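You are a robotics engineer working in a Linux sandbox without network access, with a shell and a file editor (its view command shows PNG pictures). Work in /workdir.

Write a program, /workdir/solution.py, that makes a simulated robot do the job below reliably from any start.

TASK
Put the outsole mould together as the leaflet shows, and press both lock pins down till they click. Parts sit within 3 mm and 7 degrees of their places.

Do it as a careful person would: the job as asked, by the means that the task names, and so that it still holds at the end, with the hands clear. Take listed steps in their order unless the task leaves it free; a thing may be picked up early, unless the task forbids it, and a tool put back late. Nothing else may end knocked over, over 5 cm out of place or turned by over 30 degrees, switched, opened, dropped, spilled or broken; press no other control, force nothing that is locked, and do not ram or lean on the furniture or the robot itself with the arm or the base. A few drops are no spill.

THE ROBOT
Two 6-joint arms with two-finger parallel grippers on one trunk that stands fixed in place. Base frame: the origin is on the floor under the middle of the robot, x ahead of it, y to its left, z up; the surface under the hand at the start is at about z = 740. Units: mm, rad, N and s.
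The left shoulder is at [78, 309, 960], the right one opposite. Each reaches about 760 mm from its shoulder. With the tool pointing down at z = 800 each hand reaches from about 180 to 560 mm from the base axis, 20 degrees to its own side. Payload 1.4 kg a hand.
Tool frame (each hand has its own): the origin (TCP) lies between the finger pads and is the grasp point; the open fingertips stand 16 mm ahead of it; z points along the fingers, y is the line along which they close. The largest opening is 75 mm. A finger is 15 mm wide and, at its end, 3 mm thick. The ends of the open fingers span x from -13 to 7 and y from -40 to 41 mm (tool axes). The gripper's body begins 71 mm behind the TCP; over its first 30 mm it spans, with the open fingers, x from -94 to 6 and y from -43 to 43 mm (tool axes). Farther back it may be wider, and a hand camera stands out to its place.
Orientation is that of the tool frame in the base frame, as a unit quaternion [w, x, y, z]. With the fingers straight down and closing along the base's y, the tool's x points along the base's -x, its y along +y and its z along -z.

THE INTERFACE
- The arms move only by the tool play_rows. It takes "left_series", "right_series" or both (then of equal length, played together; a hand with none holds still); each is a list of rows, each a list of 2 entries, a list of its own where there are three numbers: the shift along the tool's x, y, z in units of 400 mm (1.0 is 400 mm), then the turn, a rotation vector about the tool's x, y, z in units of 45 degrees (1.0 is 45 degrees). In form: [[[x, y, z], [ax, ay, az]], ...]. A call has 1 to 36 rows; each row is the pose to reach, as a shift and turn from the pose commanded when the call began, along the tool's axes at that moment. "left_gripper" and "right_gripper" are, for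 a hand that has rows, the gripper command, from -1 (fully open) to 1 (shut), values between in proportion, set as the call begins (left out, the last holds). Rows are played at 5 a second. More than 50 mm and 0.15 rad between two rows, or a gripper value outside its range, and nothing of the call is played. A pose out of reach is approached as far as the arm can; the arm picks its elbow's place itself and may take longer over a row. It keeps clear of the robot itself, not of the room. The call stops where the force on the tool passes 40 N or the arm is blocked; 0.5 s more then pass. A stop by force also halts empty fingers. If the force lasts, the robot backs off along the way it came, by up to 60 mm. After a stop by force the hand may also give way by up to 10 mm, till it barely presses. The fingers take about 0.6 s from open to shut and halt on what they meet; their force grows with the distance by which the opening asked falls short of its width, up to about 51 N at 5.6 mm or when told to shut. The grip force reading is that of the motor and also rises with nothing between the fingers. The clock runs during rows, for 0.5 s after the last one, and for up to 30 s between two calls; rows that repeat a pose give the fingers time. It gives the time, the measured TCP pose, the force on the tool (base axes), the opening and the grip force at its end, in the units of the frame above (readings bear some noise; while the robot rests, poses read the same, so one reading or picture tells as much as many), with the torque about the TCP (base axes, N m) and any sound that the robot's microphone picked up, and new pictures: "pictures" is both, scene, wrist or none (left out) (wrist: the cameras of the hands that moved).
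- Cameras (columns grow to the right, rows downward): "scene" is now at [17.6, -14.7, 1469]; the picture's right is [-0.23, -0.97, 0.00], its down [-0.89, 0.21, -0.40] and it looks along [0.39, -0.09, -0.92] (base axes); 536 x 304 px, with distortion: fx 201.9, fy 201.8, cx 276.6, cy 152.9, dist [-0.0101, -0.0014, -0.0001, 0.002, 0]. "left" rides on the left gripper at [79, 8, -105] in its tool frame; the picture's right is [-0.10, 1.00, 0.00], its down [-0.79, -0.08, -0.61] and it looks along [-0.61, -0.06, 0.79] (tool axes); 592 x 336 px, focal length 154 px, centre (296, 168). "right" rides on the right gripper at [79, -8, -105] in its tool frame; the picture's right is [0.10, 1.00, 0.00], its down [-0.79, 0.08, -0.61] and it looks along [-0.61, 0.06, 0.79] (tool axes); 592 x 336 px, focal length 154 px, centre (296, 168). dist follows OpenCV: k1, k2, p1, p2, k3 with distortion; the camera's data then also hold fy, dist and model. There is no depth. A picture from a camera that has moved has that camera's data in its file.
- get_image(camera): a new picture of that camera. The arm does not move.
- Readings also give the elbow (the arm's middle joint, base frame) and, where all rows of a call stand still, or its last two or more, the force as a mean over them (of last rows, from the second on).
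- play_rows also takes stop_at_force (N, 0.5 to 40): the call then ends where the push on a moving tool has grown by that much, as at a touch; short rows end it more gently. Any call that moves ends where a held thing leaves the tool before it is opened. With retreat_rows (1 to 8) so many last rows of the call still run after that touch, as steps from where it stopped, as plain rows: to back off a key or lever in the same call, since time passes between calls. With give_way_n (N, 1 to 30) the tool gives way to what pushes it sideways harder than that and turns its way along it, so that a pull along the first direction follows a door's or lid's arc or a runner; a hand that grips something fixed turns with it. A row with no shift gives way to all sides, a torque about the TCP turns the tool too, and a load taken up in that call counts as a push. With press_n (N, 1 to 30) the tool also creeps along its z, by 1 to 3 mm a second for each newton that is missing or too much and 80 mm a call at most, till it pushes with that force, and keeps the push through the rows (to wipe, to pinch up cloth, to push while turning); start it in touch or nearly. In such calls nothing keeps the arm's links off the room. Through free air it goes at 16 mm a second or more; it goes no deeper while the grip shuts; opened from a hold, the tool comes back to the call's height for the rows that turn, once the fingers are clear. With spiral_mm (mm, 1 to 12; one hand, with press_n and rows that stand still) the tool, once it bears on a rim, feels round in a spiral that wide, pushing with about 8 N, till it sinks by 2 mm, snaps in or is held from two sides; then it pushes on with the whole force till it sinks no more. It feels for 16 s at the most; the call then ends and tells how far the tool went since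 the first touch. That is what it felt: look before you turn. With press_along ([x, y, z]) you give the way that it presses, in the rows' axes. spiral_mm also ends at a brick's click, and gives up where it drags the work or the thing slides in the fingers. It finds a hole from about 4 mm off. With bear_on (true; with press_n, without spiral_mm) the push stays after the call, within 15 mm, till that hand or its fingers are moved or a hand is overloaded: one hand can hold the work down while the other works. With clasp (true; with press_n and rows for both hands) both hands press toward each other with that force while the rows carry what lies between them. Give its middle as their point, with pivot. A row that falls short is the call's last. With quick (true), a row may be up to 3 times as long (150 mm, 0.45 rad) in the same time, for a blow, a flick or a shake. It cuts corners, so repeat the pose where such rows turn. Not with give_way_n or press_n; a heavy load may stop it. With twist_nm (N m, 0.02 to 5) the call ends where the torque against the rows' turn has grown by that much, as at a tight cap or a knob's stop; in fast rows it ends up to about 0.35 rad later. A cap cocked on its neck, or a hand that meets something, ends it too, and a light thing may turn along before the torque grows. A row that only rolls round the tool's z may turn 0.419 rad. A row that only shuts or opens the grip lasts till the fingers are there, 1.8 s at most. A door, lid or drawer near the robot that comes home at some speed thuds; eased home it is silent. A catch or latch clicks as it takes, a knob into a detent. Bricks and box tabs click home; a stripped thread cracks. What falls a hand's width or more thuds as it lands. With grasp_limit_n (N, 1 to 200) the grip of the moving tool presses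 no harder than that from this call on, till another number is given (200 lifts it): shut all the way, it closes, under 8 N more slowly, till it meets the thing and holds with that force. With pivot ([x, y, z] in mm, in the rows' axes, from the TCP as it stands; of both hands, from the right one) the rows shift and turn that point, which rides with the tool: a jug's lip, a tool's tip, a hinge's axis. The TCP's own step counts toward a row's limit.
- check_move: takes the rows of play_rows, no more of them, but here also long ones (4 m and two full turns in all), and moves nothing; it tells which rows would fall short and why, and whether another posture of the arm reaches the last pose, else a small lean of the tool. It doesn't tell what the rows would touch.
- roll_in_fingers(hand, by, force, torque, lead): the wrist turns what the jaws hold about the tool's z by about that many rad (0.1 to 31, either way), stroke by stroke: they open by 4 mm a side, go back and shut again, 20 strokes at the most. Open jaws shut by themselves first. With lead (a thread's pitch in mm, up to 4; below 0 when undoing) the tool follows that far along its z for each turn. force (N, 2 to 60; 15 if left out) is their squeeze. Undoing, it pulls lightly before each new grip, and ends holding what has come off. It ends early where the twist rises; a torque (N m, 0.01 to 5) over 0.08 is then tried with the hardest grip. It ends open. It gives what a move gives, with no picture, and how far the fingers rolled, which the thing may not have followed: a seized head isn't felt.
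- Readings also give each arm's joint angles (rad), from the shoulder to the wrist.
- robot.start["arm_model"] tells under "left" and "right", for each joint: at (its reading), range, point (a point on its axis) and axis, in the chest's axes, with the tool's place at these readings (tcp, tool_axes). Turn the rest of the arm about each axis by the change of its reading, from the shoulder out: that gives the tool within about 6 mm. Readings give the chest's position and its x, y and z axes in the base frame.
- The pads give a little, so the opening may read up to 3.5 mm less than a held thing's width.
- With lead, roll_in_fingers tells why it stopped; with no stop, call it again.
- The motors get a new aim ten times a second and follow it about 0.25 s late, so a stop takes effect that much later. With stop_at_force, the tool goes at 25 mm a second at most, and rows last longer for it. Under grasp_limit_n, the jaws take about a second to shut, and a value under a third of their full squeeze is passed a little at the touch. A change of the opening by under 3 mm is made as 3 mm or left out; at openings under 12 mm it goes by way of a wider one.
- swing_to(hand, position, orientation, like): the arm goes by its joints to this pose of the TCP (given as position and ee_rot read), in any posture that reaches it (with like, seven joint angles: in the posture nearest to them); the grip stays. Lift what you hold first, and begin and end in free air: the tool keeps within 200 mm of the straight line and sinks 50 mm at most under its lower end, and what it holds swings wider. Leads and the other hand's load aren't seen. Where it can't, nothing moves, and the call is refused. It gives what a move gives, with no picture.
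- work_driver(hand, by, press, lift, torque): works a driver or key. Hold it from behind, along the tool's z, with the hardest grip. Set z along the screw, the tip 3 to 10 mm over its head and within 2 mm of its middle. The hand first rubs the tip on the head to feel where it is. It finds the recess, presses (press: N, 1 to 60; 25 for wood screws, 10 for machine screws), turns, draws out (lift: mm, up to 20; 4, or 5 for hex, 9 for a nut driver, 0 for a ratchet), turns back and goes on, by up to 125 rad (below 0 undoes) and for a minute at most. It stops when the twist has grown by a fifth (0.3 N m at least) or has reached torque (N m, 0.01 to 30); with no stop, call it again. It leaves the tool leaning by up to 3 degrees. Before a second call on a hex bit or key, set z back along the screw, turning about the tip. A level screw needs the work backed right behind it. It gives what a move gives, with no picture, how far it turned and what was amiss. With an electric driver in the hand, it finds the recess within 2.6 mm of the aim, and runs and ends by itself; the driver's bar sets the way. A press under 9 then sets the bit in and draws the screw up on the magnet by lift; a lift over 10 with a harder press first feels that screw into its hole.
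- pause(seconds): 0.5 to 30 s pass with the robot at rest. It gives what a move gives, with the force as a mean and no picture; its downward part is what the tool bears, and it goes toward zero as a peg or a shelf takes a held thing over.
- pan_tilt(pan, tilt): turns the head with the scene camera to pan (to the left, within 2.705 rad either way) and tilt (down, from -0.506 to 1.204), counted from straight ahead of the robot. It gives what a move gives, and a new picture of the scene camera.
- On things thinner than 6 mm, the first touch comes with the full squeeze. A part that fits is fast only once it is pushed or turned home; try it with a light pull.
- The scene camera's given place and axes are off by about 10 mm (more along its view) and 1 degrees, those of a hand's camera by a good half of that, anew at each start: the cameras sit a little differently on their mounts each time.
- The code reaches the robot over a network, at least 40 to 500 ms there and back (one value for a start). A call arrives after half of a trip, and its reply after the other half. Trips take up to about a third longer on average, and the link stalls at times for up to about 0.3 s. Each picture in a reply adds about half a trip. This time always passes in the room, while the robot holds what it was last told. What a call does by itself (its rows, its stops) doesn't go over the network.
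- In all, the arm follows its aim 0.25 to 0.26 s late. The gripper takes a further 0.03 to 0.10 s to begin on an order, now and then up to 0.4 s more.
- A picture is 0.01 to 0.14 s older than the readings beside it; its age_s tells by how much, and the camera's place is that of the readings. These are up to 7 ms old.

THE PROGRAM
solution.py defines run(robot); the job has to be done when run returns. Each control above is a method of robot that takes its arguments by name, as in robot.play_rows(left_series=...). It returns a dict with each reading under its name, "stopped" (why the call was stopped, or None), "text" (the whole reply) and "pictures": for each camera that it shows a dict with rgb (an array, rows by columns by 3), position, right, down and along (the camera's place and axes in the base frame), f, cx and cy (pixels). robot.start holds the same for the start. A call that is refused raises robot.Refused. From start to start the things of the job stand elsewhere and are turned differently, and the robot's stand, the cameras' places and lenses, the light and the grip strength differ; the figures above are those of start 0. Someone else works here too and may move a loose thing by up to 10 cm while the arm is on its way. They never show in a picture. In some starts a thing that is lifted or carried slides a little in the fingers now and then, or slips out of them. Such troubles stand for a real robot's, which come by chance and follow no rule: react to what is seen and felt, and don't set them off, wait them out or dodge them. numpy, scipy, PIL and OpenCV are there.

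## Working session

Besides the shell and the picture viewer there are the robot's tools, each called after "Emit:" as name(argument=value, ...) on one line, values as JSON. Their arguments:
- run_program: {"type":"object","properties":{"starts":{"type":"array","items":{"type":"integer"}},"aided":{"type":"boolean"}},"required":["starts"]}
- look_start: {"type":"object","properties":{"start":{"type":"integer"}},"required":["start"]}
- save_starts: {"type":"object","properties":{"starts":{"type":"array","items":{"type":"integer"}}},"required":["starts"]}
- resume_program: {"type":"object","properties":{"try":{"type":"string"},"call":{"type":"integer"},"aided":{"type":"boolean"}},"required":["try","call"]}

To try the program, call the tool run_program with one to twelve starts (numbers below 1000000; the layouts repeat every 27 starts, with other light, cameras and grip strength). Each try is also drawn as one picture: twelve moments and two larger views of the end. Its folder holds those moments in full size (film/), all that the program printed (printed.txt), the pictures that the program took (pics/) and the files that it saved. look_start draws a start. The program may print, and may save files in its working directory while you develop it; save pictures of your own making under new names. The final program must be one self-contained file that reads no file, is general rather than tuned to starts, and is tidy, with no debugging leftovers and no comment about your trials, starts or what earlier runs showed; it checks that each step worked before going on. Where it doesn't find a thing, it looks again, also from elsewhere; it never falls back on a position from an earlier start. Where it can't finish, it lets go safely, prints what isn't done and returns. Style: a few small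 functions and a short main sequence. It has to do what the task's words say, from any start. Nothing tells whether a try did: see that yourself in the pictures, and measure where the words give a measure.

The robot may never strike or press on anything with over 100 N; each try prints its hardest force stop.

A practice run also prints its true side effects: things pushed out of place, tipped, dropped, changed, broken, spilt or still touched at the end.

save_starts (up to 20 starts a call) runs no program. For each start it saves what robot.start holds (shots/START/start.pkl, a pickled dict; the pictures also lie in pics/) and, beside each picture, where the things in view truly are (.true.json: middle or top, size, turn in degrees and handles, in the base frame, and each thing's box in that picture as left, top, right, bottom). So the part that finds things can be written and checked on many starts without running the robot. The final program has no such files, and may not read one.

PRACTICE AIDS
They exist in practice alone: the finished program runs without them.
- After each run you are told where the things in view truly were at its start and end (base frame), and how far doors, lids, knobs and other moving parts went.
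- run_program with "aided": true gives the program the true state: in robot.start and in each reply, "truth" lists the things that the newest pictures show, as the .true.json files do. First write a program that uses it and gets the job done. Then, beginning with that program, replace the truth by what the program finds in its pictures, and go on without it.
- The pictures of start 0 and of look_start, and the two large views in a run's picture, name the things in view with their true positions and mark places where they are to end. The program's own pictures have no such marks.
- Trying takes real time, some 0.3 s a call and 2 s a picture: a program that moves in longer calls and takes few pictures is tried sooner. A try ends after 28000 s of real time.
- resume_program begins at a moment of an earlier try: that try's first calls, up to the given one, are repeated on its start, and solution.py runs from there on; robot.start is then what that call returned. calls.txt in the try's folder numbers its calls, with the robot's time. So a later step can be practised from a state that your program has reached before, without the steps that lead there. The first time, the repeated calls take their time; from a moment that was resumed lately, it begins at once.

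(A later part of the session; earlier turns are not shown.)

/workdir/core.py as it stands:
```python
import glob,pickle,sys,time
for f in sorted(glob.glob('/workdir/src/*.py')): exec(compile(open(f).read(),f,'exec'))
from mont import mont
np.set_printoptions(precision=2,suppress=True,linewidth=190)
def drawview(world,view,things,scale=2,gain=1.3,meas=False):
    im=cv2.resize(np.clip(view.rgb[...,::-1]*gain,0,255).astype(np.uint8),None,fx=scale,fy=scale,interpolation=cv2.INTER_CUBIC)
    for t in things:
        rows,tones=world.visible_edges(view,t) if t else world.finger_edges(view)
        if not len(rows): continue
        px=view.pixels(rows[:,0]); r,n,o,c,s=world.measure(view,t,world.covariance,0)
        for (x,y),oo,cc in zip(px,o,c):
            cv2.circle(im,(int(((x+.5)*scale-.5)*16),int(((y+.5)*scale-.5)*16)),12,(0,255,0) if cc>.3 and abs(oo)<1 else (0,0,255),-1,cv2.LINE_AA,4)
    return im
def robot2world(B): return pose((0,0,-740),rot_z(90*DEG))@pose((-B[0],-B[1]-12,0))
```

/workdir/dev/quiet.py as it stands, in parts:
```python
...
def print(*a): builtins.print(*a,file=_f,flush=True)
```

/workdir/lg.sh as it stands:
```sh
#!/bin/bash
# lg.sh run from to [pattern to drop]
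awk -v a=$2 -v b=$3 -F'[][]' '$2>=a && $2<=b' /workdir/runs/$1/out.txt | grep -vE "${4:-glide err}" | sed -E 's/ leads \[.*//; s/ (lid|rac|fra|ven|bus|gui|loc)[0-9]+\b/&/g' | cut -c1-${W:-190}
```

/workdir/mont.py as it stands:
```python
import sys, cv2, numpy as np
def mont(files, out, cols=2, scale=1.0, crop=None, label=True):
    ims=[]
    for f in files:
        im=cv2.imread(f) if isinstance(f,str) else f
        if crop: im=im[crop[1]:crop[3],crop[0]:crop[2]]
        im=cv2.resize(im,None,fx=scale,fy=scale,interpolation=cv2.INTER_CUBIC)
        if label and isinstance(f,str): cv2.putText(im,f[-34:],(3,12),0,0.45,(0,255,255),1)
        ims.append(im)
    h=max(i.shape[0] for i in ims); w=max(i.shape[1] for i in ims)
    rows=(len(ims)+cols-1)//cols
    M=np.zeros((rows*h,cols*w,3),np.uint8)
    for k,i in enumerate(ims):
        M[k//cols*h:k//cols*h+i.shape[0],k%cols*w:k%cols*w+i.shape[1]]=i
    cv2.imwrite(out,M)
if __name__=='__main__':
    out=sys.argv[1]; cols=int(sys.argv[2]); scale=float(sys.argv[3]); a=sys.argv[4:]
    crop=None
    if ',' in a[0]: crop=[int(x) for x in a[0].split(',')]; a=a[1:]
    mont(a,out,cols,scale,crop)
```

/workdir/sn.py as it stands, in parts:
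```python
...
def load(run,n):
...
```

```bash
cd /workdir && W=170 ./lg.sh 044_start1 700 760 "XXX"; echo; W=170 ./lg.sh 044_start5 600 640 "XXX"
```

```text
[700]  glide err [-0.1 0. -4.3] [-0.6 0.3 0. ] F [0.1 -1. -2.7] lock pin [-120.3 -0.1 61.2] up [0.5 -0.6] yaw 60.6 err [-0.3 1.6 -0.8]
[701]  glide err [1.9 0.6 1.8] [0.2 -0.1 -0. ] F [2.6 4. -1. ] lock pin [-120.8 -1.4 72.8] up [-0. -1.3] yaw 60.5 err [-1.1 1. -0.2]
[703] look l [-124. -9. 141.] inn [0.6 -0.1 1.1] bas64 rac85 ven74 ven62 bus74 gui40 fra2 lid66 loc86 q3 0.1 | lock pin [-120. -1.3 73.6] up [-0.2 -1.3] yaw 60.4 err [-0.
[704]  glide err [1.2 -1.1 0.4] [-0.1 0. -0.2] F [0.8 0.9 0.6] lock pin [-121.7 -3.3 61.4] up [0.1 -0.9] yaw 60.3 err [0.1 1.2 0.4]
[705]  glide err [-0.5 -0.3 -1. ] [0. 0.1 -0.1] F [1. 0.6 2.4] lock pin [-123.4 -2.4 60. ] up [0.2 -1. ] yaw 60.5 err [0.4 1.1 -0. ]
[706] look l [-127. -10. 127.] inn [-0.5 0.2 -0.2] bas53 rac82 ven80 ven54 bus77 gui57 fra1 lid69 loc80 q3 0.1 | lock pin [-123.8 -2.3 59.8] up [0.1 -1. ] yaw 60.5 err [-
[707]  urge lag [-1. -0.8 0.4] [0. -0. 0.1] F [0.8 -0.2 5.4] lock pin [-123.8 -2.9 55.9] up [0.1 -1. ] yaw 60.6 err [-0.1 0.5 -1.1] G(-94,0,40)t2 V(-67,-2,60)t0y-105 L(-1
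[709]  glide err [-0.5 -1.1 -2.3] [-0.2 0.1 0. ] F [-0.4 -0.8 -1.8] lock pin [-124. -3.4 64.7] up [0.1 -1.1] yaw 60.6 err [0.8 1.1 0.7]
[710]  glide err [-1.2 1.9 3.1] [0.7 -0.2 -0. ] F [-0.3 0.4 -1.5] lock pin [-120.3 -1.4 74.2] up [-0.1 -1.7] yaw 60.5 err [0.3 1.7 1.2]
[712] look l [-125. -11. 140.] inn [-0.5 -0.4 -0. ] bas61 rac87 ven77 ven50 bus80 gui49 fra1 lid69 loc84 q3 0.1 | lock pin [-121.2 -2.6 72.7] up [-0. -1.4] yaw 60.6 err [
[713]  glide err [-2.1 0.3 1.1] [0.2 0. -0. ] F [-0.1 1.8 2. ] lock pin [-121.4 -3.5 62.1] up [0.1 -1.2] yaw 60.5 err [-0.6 0.9 0.1]
[714]  glide err [-1.5 -0.5 -1.8] [-0.3 0.2 0. ] F [-3. -4.1 -0.6] lock pin [-121.1 -4.8 59.2] up [0.3 -0.7] yaw 60.6 err [-0.2 0.9 0.2]
[715]  glide err [0.9 1.4 2.1] [0.3 -0.1 0.2] F [0.3 1.9 -1.1] lock pin [-118.2 -2.2 63.2] up [-0. -1.3] yaw 60.7 err [-0.5 1.1 1.2]
[716]  glide err [0.5 -0.1 0.3] [-0.1 -0.2 0. ] F [1.5 4.1 -0.2] lock pin [-118.5 -4.2 61.3] up [-0.1 -0.9] yaw 60.6 err [-0.8 1.4 1.3]
[717] look l [-121. -12. 128.] inn [0.6 -0.1 -0.6] bas53 rac90 ven66 ven66 bus81 gui62 fra0 lid70 loc86 q3 0.1 | lock pin [-117.8 -4.4 60.7] up [-0.2 -0.8] yaw 60.5 err [
[718]  urge lag [0.1 -0.6 -0.8] [-0.2 -0. -0.1] F [-3.4 -6. 5.3] lock pin [-119.1 -4.8 54.7] up [0.1 -0.9] yaw 60.4 err [-1.3 0.8 -2.3] G(-94,0,40)t2 V(-67,-2,60)t0y-105 
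[720]  glide err [-0.2 -0.9 -2.2] [-0.3 0.2 0. ] F [-0.3 -1.1 -1.8] lock pin [-118.5 -4.9 63.8] up [-0. -0.8] yaw 60.5 err [0.2 1.6 -0.2]
[721]  glide err [1.6 -0.7 1.8] [0.1 -0. -0.2] F [2.2 3.3 0.3] lock pin [-121.8 -8. 72.9] up [0.1 -1.1] yaw 60.4 err [0.9 1.4 0.8]
[723] look l [-126. -16. 140.] inn [-0.5 -0. 0.6] bas55 rac80 ven71 ven62 bus69 gui59 fra2 lid71 loc84 q3 0.1 | lock pin [-122.3 -8.1 72.6] up [0.1 -1. ] yaw 60.5 err [0.
[724]  glide err [0.8 -0.9 -0.9] [-0.3 0.2 -0.1] F [1. 0.1 1.6] lock pin [-122.8 -8.7 60.1] up [0.3 -0.7] yaw 60.5 err [0.1 1. 0.1]
[725]  glide err [0.5 0.8 0.4] [0.1 -0. 0. ] F [2.9 4. -0.7] lock pin [-122.8 -6.5 61.4] up [0.1 -1.1] yaw 60.6 err [-0.1 1.9 0.4]
[726] look l [-126. -14. 128.] inn [0.5 -0.2 -0.3] bas60 rac89 ven75 ven51 bus89 gui69 fra1 lid68 loc88 q3 0.1 | lock pin [-122.2 -6.8 61.1] up [-0. -1.] yaw 60.5 err [0.
[727]  urge lag [-0.4 -0.5 -0.3] [-0.2 -0. -0.2] F [-0.4 -0.7 5.9] lock pin [-123.7 -8.2 55.1] up [0.1 -0.8] yaw 60.3 err [-0.9 0.4 -1.9] G(-94,0,40)t2 V(-67,-2,60)t0y-10
[729]  glide err [-0.8 -1. -0.9] [-0.2 0.2 0.1] F [-1.3 -0.7 -4.4] lock pin [-123.9 -9. 64.4] up [0.1 -0.8] yaw 60.3 err [0.9 1.6 1.4]
[730]  glide err [0.6 0.5 3.1] [0.5 -0.4 -0.1] F [-4.1 -6.8 -0.3] lock pin [-116.5 4.1 74.2] up [-0.3 -1.5] yaw 60.5 err [1.1 1.3 0.2]
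[732] look l [-121. -3. 141.] inn [-0.9 0.4 -0.2] bas64 ven71 ven58 bus79 gui55 fra1 lid63 loc82 q3 0.1 | lock pin [-117.3 4.5 73.8] up [-0.2 -1.4] yaw 60.4 err [0.3 1.8 
[733]  glide err [-0.8 0.1 -0. ] [0.1 -0.1 0. ] F [-0.1 0.9 0.8] lock pin [-118.2 3.5 61. ] up [-0.1 -1.1] yaw 60.6 err [0.5 2. 1. ]
[734] look l [-122. -5. 128.] inn [-0.1 -0.5 -0.4] bas55 rac92 ven65 ven52 bus83 gui58 fra0 lid69 loc85 q3 0.1 | lock pin [-118.3 2.8 60.5] up [-0.1 -0.9] yaw 60.5 err [0
[735]  urge lag [-2. -2.5 -9.5] [-0.8 0.5 0.1] F [0.1 0.9 2.8] lock pin [-120. -0.2 45.9] up [0.6 -0.2] yaw 60.7 err [-2. -0.2 -2.1] G(-94,-1,40)t3 V(-67,-2,60)t0y-104 L(
[736] == catch lock pin [-119.3 1.2 47.8] up [0.4 -0.4] yaw 60.6 err [-1.3 1. -0.2] G(-94,-1,40)t3 V(-67,-2,60)t0y-104 L(-118,0,49)t7 
[737]  glide err [0.1 0.7 -1.6] [-0.2 0.2 0. ] F [2.8 4.3 -1.2] lock pin [-119.4 1.7 47.3] up [0.3 -0.8] yaw 60.5 err [-1.6 1.3 0.3]
[737]  creep 1 [-0.2 0.5 -1.7] [2.8 4.3 -1.2] G(-94,-1,40)t3 V(-67,-2,60)t0y-104 L(-118,0,48)t7 
[738]  urge lag [1.3 3.2 4. ] [1.1 -0.4 0. ] F [-0.9 -2. -2.3] lock pin [-116.6 7.1 53.2] up [-0.4 -2.1] yaw 60.6 err [-1.1 2. 1.2] G(-94,1,40)t1 V(-66,1,60)t0y-105 L(-11
[739]  urge lag [1.4 1.8 4.7] [0.4 -0.3 -0.1] F [2.9 6.5 -0.2] lock pin [-119.5 -0.3 53.7] up [-0.2 -1.4] yaw 60.5 err [-1. 0.9 -1.3] G(-94,-1,40)t3 V(-66,-2,60)t0y-104 L
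[740]  urge lag [5.9 10.5 15. ] [2.9 -1.7 -0.1] F [-4.2 -6.3 0. ] lock pin [-108.7 19.8 64.6] up [-1.6 -3.9] yaw 60.5 err [-1.9 1.7 0.5] G(-94,-1,40)t1 V(-66,-1,60)t0y-10
[741]  urge lag [-1.4 -1.6 0.5] [-0.4 0.3 0.1] F [4.3 7.3 -0.8] lock pin [-121.3 -1.4 49.4] up [0.4 -0.6] yaw 60.6 err [-2.4 0.3 -0.6] G(-94,-1,40)t3 V(-66,-2,60)t0y-104 
[742]  glide err [-2.8 -3.7 -1.4] [-1.2 0.8 0.3] F [-3. -6. 1.2] lock pin [-118.3 4.7 47.4] up [0.9 0.2] yaw 60.8 err [-1.1 0.9 0.4]
[750]  creep 9 [0.1 -0.1 -1.2] [-0.6 -1.3 -0.4] G(-94,1,40)t3 V(-65,2,60)t0y-106 L(-116,6,48)t10 
[751]  urge lag [-0.7 -0.2 6.4] [0.2 0.1 0. ] F [-2.2 -1.6 9.5] lock pin [-115.7 9. 42.4] up [0.2 -1.2] yaw 60.6 err [0.1 2.4 -2.6] G(-94,1,40)t3 V(-65,2,60)t0y-106 L(-11
[752]  urge lag [-0.9 -0.9 6.1] [0.3 0.1 -0.1] F [-3.6 -5.1 11.1] lock pin [-116. 8.3 40.1] up [0.2 -1.3] yaw 60.5 err [-0.1 1.7 -4.9] G(-94,1,40)t3 V(-65,2,61)t1y-106 L(
[753] == caught lock pin [-115.3 9.6 42.4] up [0.1 -1.5] yaw 60.5 err [0.5 2.8 -2.6] G(-94,1,40)t3 V(-65,2,61)t1y-106 L(-116,6,46)t11 
[754] SOUND heard: thud
[754]  grip 26.4 moved [-0.2 0.8 1.2] w 26.4 T [-118.7 2.2 110.8]
[755]  glide err [0.6 0.7 2. ] [0.1 -0.1 -0. ] F [0.2 -0.9 -2.6] T [-118.1 2.9 142.8]
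[757] look l [-116. 4. 142.] inn [2.2 0.5 -0.2] bas57 ven0 ven0 bus60 gui54 fra7 lid52 loc45 q3 0.0 | 
[759] look l [-109. 19. 145.] inn [-0.5 0.3 0.6] bas76 ven0 ven0 bus83 gui79 fra9 lid44 loc50 q3 -0.4 | 
[759] == seated False lock pin [-113.7 8.4 41.8] yaw 60.5 up [-2.8 -1.4] true err [2.5 3.7 -0.3] yaw 258 tilt 9
[759] == plan lock pin [-113.7 8.4 41.8] yaw 60.5 up [-2.8 -1.4] true err [2.5 3.7 -0.3] yaw 258 tilt 9 | l c5.5 w20 p38/36 y62/59 o32 tilt-0.03 -> lock pin [-119. 1. 35.

[600]  glide err [0.6 0.1 1.1] [-0. 0.1 -0.2] F [1.1 -1.9 1.9] lock pin [122.2 -4.6 62.1] up [0.3 -0.8] yaw 120.5 err [0. -0.1 0.1]
[601] look r [125. -11. 126.] inn [-0.5 -0. 0.3] bas96 rac64 ven35 ven69 bus73 gui75 fra1 lid75 loc92 q3 0.5 | lock pin [121.8 -4.9 61.5] up [0.3 -0.7] yaw 120.5 err [-0.
[602]  urge lag [-1.1 -0.6 -0. ] [0.1 0. 0.1] F [2.2 -0.6 6.2] lock pin [120.5 -5.1 55.5] up [0.2 -1. ] yaw 120.8 err [-0.7 -0.6 -1.5] V(58,-0,60)t0y-134 G(94,-0,40)t0 L(
[604]  glide err [1.1 -1.7 -2.6] [-0.4 -0.4 0.1] F [0.5 0.5 -3.3] lock pin [122. -6.5 63.4] up [-0.1 -0.7] yaw 120.9 err [-0.3 0.2 0.4]
[605]  glide err [-0. 0.4 0.6] [0.3 0.1 -0. ] F [1.9 -4.1 -0.3] lock pin [115.3 6.4 71.6] up [0.3 -1.2] yaw 120.7 err [0.2 -0.2 0.6]
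[607] look r [118. -0. 136.] inn [0.3 -0.4 -0.6] bas95 rac75 ven31 ven86 bus76 gui69 fra1 lid76 loc92 q3 0.4 | lock pin [115.7 5.4 70.9] up [0. -0.9] yaw 120.7 err [-0.5 
[608]  glide err [-0.3 0.3 -0.2] [-0. -0.1 0. ] F [-1.2 1. 1.4] lock pin [115.2 6.1 60.8] up [0. -0.8] yaw 120.7 err [-0.1 -0.3 -0.2]
[609] look r [118. 1. 126.] inn [0.1 0.2 0.2] bas89 rac72 ven31 ven69 bus65 gui69 fra1 lid77 loc94 q3 0.4 | lock pin [115.3 6.4 61.1] up [0. -0.9] yaw 120.7 err [-0. -0.1
[610]  urge lag [-0.2 0.1 0.2] [-0. 0.2 0.1] F [-0.3 -0.7 5.5] lock pin [114.9 6. 55.7] up [0.4 -0.8] yaw 120.7 err [-0.2 -0.4 -1.3] V(58,-0,60)t0y-134 G(94,-0,40)t0 L(11
[612]  glide err [0.4 -0.8 -2.7] [-0.7 -0.4 -0. ] F [-0.5 -0.2 -3.5] lock pin [115.7 5.7 63.6] up [0. -0.5] yaw 120.7 err [-0.6 0.5 0.6]
[613]  glide err [0.8 1.6 1.6] [0.3 -0.1 -0.3] F [-1.1 3.8 -1.1] lock pin [116.6 3.5 72.6] up [0.1 -1.2] yaw 120.4 err [-0.7 -0.2 0.6]
[615] look r [120. -2. 137.] inn [0.4 0.2 0.2] bas97 rac80 ven8 ven73 bus83 gui68 fra1 lid77 loc90 q3 0.4 | lock pin [116.8 3.7 72.1] up [0.1 -1.2] yaw 120.3 err [-0.4 0.
[616]  glide err [-0.5 -0.4 0.2] [0.2 0.1 0.1] F [-0.4 0.3 1.5] lock pin [114.9 1.3 61.2] up [0.3 -1.1] yaw 120.8 err [-0.2 0.8 0.2]
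[617] look r [118. -5. 126.] inn [-0.4 -0.4 -0.1] bas91 rac76 ven24 ven70 bus67 gui88 fra2 lid78 loc94 q3 0.5 | lock pin [114.8 0.5 60.8] up [0.3 -0.9] yaw 120.9 err [-0.
[618]  urge lag [1.2 -1.6 -5.8] [-0.5 -0.3 -0.1] F [-0.5 1.1 2.3] lock pin [117. -0.6 49.7] up [-0.1 -0.3] yaw 120.6 err [-1.4 -0.8 -0.3] V(58,-1,60)t0y-135 G(94,-1,40)t2
[619] == catch lock pin [117.3 -0.1 50.7] up [-0.2 -0.5] yaw 120.6 err [-1.1 -0.3 0.7] V(58,-1,60)t0y-135 G(94,-1,40)t2 L(118,-0,51)t7 
[620]  glide err [-0.2 -0.2 -0.8] [0.1 0.1 -0. ] F [-0.6 0.5 1.3] lock pin [117. -0.1 48.3] up [0.3 -0.9] yaw 120.7 err [-0.2 -0.6 0.3]
[620]  creep 1 [-0.3 -0.1 -0.7] [-0.6 0.5 1.3] V(58,-1,60)t0y-135 G(94,-1,40)t2 L(117,-0,49)t6 
[621]  urge lag [-1.2 3. 3.1] [0.9 0.4 -0.1] F [2.5 -5.6 -0.3] lock pin [116.7 6.5 52.3] up [0.6 -1.7] yaw 120.6 err [0.7 0.6 0.2] V(58,2,60)t0y-133 G(94,1,40)t3 L(116,5,
[622]  urge lag [-1.6 1.1 1. ] [0.1 0.3 0.1] F [-3.9 5.7 -0.7] lock pin [119.5 -1.4 50. ] up [0.5 -1. ] yaw 120.8 err [0.5 -0.8 -1. ] V(59,-2,60)t0y-135 G(94,-1,40)t3 L(1
[623]  urge lag [-0.1 0.6 3.5] [0.6 0.2 0.2] F [4.2 -6.6 0.1] lock pin [116.5 6.4 52.6] up [0.4 -1.4] yaw 120.8 err [-0.6 0.7 0.6] V(58,2,60)t0y-133 G(94,1,40)t3 L(117,5,
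[624]  urge lag [-0.3 -0.2 0.8] [-0. 0.2 -0. ] F [-3. 5.4 -1.1] lock pin [119.3 -0.2 49.8] up [0.4 -0.8] yaw 120.7 err [0.2 0.3 0.8] V(59,-1,60)t0y-135 G(95,-1,40)t3 L(11
[625]  glide err [0.7 -1.6 -0.8] [-0.3 -0.1 0.2] F [1.9 -4.1 -0.7] lock pin [118.4 2.1 48.2] up [0.1 -0.6] yaw 120.8 err [0.2 -0.2 0.2]
[634]  creep 10 [-0.1 0.1 -0.8] [0.7 -1.1 1.6] V(59,1,60)t0y-134 G(94,1,40)t2 L(118,4,49)t6 
[635]  urge lag [-0.5 -1.2 1.7] [-0.1 0.4 -0.1] F [1.8 -3.2 7.5] lock pin [117.1 1.7 37.7] up [0.6 -0.7] yaw 120.6 err [0.1 -1.6 -3.3] G(94,-0,40)t0 L(117,3,42)t6 
[636]  urge lag [-0.4 -0.9 2.3] [-0.1 0.4 0. ] F [-0.3 -0.8 10.4] lock pin [117.2 2. 36.3] up [0.6 -0.7] yaw 120.7 err [0.2 -1.4 -3.7] G(94,-0,40)t0 L(117,3,41)t6 
[637] == caught lock pin [116.5 3.2 39. ] up [0.6 -1. ] yaw 120.9 err [-0.6 -0.4 -1. ] G(94,-0,40)t0 L(117,3,41)t6 
[638]  grip 26.5 moved [0.3 0.2 0. ] w 26.4 T [120. -2.6 103.8]
[639]  glide err [-0.3 0.7 0.9] [0.2 0.1 -0.1] F [0.9 -0.3 -2.3] T [119.8 -1.9 134.7]
```

```bash
cd /workdir && python3 - <<'E'
import json,glob
T={}
for f in glob.glob('shots/2/pics/*.true.json'):
    for x in json.load(open(f))['things']: T[x['name']]=x
for k,x in T.items(): print({a:b for a,b in x.items() if a!='box'})
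E
ls runs/044_start1 | grep -v '^o0' ; cat runs/044_start1/printed.txt | head -30; cat replay.py core.py | head -70
```

```text
{'name': 'heel tread plate', 'centre': [327.0, -238.0, 752.0], 'size': [45.0, 44.0, 24.0], 'yaw': 88.0, 'tilt': 0, 'foot_top_z': [740.0, 764.0]}
{'name': 'arch tread plate', 'centre': [425.0, -214.0, 747.0], 'size': [37.0, 50.0, 14.0], 'yaw': -75.0, 'tilt': 0, 'foot_top_z': [740.0, 754.0]}
{'name': 'ball tread plate', 'centre': [515.0, -224.0, 747.0], 'size': [34.0, 59.0, 14.0], 'yaw': 112.0, 'tilt': 0, 'foot_top_z': [740.0, 754.0]}
{'name': 'toe tread plate', 'centre': [489.0, -101.0, 747.0], 'size': [33.0, 58.0, 14.0], 'yaw': -133.0, 'tilt': 0, 'foot_top_z': [740.0, 754.0]}
{'name': 'size stamp', 'centre': [595.0, -74.0, 750.0], 'size': [12.0, 12.0, 21.0], 'yaw': 149.0, 'tilt': 0, 'foot_top_z': [740.0, 761.0]}
{'name': 'heel filler', 'centre': [609.0, -196.0, 745.0], 'size': [24.0, 24.0, 10.0], 'yaw': -7.0, 'tilt': 0, 'foot_top_z': [740.0, 750.0]}
{'name': 'mould frame', 'centre': [377.0, 0.0, 751.0], 'size': [264.0, 75.0, 22.0], 'yaw': 79.0, 'tilt': 0, 'foot_top_z': [740.0, 762.0]}
{'name': 'mould lid', 'centre': [478.0, 348.0, 755.0], 'size': [264.0, 75.0, 30.0], 'yaw': 1.0, 'tilt': 0, 'foot_top_z': [740.0, 770.0]}
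{'name': 'guide pin', 'centre': [567.0, 435.0, 782.0], 'size': [10.0, 10.0, 56.0], 'yaw': -90.0, 'tilt': 0, 'foot_top_z': [754.0, 810.0]}
{'name': 'air vent', 'centre': [319.0, 435.0, 776.0], 'size': [13.0, 13.0, 20.0], 'yaw': -90.0, 'tilt': 0, 'foot_top_z': [767.0, 786.0]}
{'name': 'pouring bush', 'centre': [393.0, 435.0, 779.0], 'size': [24.0, 24.0, 26.0], 'yaw': -90.0, 'tilt': 0, 'foot_top_z': [767.0, 792.0]}
{'name': 'lock pin', 'centre': [550.0, 280.0, 750.0], 'size': [20.0, 20.0, 60.0], 'yaw': 58.0, 'tilt': 90, 'foot_top_z': [738.0, 762.0]}
{'name': 'mould leaflet', 'centre': [731.0, 49.0, 873.0], 'size': [420.0, 193.0, 265.0], 'yaw': -90.0, 'tilt': 0, 'foot_top_z': [740.0, 1005.0]}
calls.txt
check.pkl
film
film.png
kin.pkl
log.pkl
out.txt
pics
printed.txt
snap.pkl
solution.py
Not finished, as the vent is not in its place. Not in place: vent. Lock pins not pressed home: 2.
from sn import *
import core
NAMES={'heel tread plate':'heel','arch tread plate':'arch','ball tread plate':'ball','toe tread plate':'toe','size stamp':'stamp','heel filler':'filler','mould frame':'frame','mould lid':'lid','pouring bush':'bush','air vent':'vent','lock pin':'lock pin','guide pin':'guide pin'}
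OFF=np.array([-1.7,3.0,0])
def truths(o):
    t=o.get('truth') or []
    return t['things'] if isinstance(t,dict) else t
def replay(run,upto=9999,verbose=False):
    (st,L),S=files(run); c=Fitter(Fake(st)); A={a.name:a for a in c.arms}; seen=set(); order=sorted(S); out=[]
    bush=[x for o in [st]+[l[2] for l in L] for x in truths(o) if x['name']=='pouring bush'][0]['centre']; B=np.array([bush[0]+107,bush[1]-323,740])
    def err(t,o):
        m=moved(t.where(),t.middle); P=[rot_z(90*DEG)@(np.array(x['centre'])-B)+OFF for x in truths(o) if NAMES.get(x['name'])==t.name]
        return min((m-p for p in P),key=norm) if P else None
    def wh(sn,e): 
        if not e[2]: return e[1]
        return None
    count=collections.Counter()
    for n,(name,kw,o) in enumerate(L[:upto],1):
        if 'refused' in o: continue
        h=kw.get('hand') or ('left' if 'left_series' in kw else 'right'); a=A[h]
        if a.load and kw.get(h+'_gripper',1)<1:
            t=a.load; c.hand_over(t,None); c.doubt(t,np.array([1,1,2,1.5*DEG,1.5*DEG,1*DEG]))
        a.read(o)
        if n not in S: continue
        c.age(a); v=View(a,o['pictures'][h]); count[h]+=1; T=S[n]['things']
        if h not in seen:
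            if c.find_fingers(v)>.5 and c.find_base(v): seen.add(h)
            continue
        if len(T)<=3 and n<24: c.observe(v,[c.base,None]); continue
        for t in c.things[2:]:
            e=[e for e in T if e[0]==t.name and (e[2] or t.holder or norm(e[1][:3,3]-t.pose[:3,3])<25)]
            if not e and not t.holder: c.remove(t)
        for e in T:
            if e[2] and not a.load:
                t=min(c.named(e[0]),key=lambda t:norm(t.pose[:3,3]-a.tool()[:3,3])); out.append((n,'grip',t.name,err(t,o),unit(moved(t.pose,t.middle)-v.camera[:3,3]),a.tool()[:3,3]))
                c.hand_over(t,a); t.pose=pose((0,e[1][1,3]-t.pose[1,3],0))@t.pose if t.name in ROUND and t.where()[2,2]>.9 else t.pose
                c.doubt(t,np.array([1,.7,.5,1*DEG,1*DEG,3*DEG])*HOOK.get('grip',1))
            elif not e[2] and any(norm(e[1]-pose(s.place))<1e-9 for s in SEATS if s.name==e[0]):
                t=min(c.named(e[0]),key=lambda t:norm(t.pose[:3,3]-e[1][:3,3])); t.pose=e[1].copy(); c.doubt(t,IN_SEAT,afresh=True)
        if a.load: HOOK['slip'](c,a)
        c.look(a,v)
        if a.load: out.append((n,'held',a.load.name,err(a.load,o),unit(moved(a.load.where(),a.load.middle)-v.camera[:3,3]),a.tool()[:3,3]))
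        k=order.index(n)
        for e in S[order[k+1]]['things'] if k+1<len(order) else []:
            if not e[2] and not [t for t in c.named(e[0]) if t.holder or norm(e[1][:3,3]-t.pose[:3,3])<25]:
                fixed=e[0] in('leaflet','next workplace'); w=e[1].copy()
                t=c.add(e[0],w,np.zeros(6) if fixed else ON_TABLE if abs(moved(w,Thing(e[0],w).corners)[:,2].min())<4 else np.array([2,2,.5,.01,.01,0]))
                if not fixed and e[0] not in RACK_SEATS: c.observe(v,[t])
    return c,out
HOOK={'slip':lambda c,a:c.doubt(a.load,SLIP*.7)}
def report(run,upto=9999):
    c,out=replay(run,upto); legs=[]
    for r in out:
        if r[1]=='grip': legs.append([r])
        elif r[3] is not None: legs[-1].append(r)
    for g in legs:
        near=[r[3] for r in g[1:] if abs(r[5][0])<150 and abs(r[5][1])<50]
        f=lambda e:'' if e is None else str(np.round(e,1))
        print(f'{g[0][0]:4d} {g[0][2]:9s} at {np.round(g[0][5][:2])} grip {f(g[0][3]):18s} seat {f(np.mean(near[:6],0) if near else None):18s} late {f(np.mean(near[-3:],0) if near else None):18s} ray {np.round(g[-1][4],1)}')
    for a in c.arms: print('   ',a.name,'stand',a.errors['stand'][2],a.errors['stand'][3:]/DEG,'mount',a.errors['mount'][:3],'sag',a.errors['sag']/DEG)
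def slip2(c,a):
    t=a.load; slide=np.r_[a.tool()[2,:3],0,0,0]*2; swing=carried_twist(pose((0,0,10)),t.pose)@(0,0,0,0,1.5*DEG,0)
    c.doubt(t,np.c_[slide,swing,np.diag([.1,.1,.1,.3*DEG,.1*DEG,.2*DEG])]*HOOK.get('k',.7))
def score(runs):
    R=[];tilt=[];G=[]
    for run in runs:
        c,out=replay(run,UPTO.get(run,9999)); legs=[]
        for r in out:
            if r[1]=='grip': legs.append([r])
            elif r[3] is not None: legs[-1].append(r)
```

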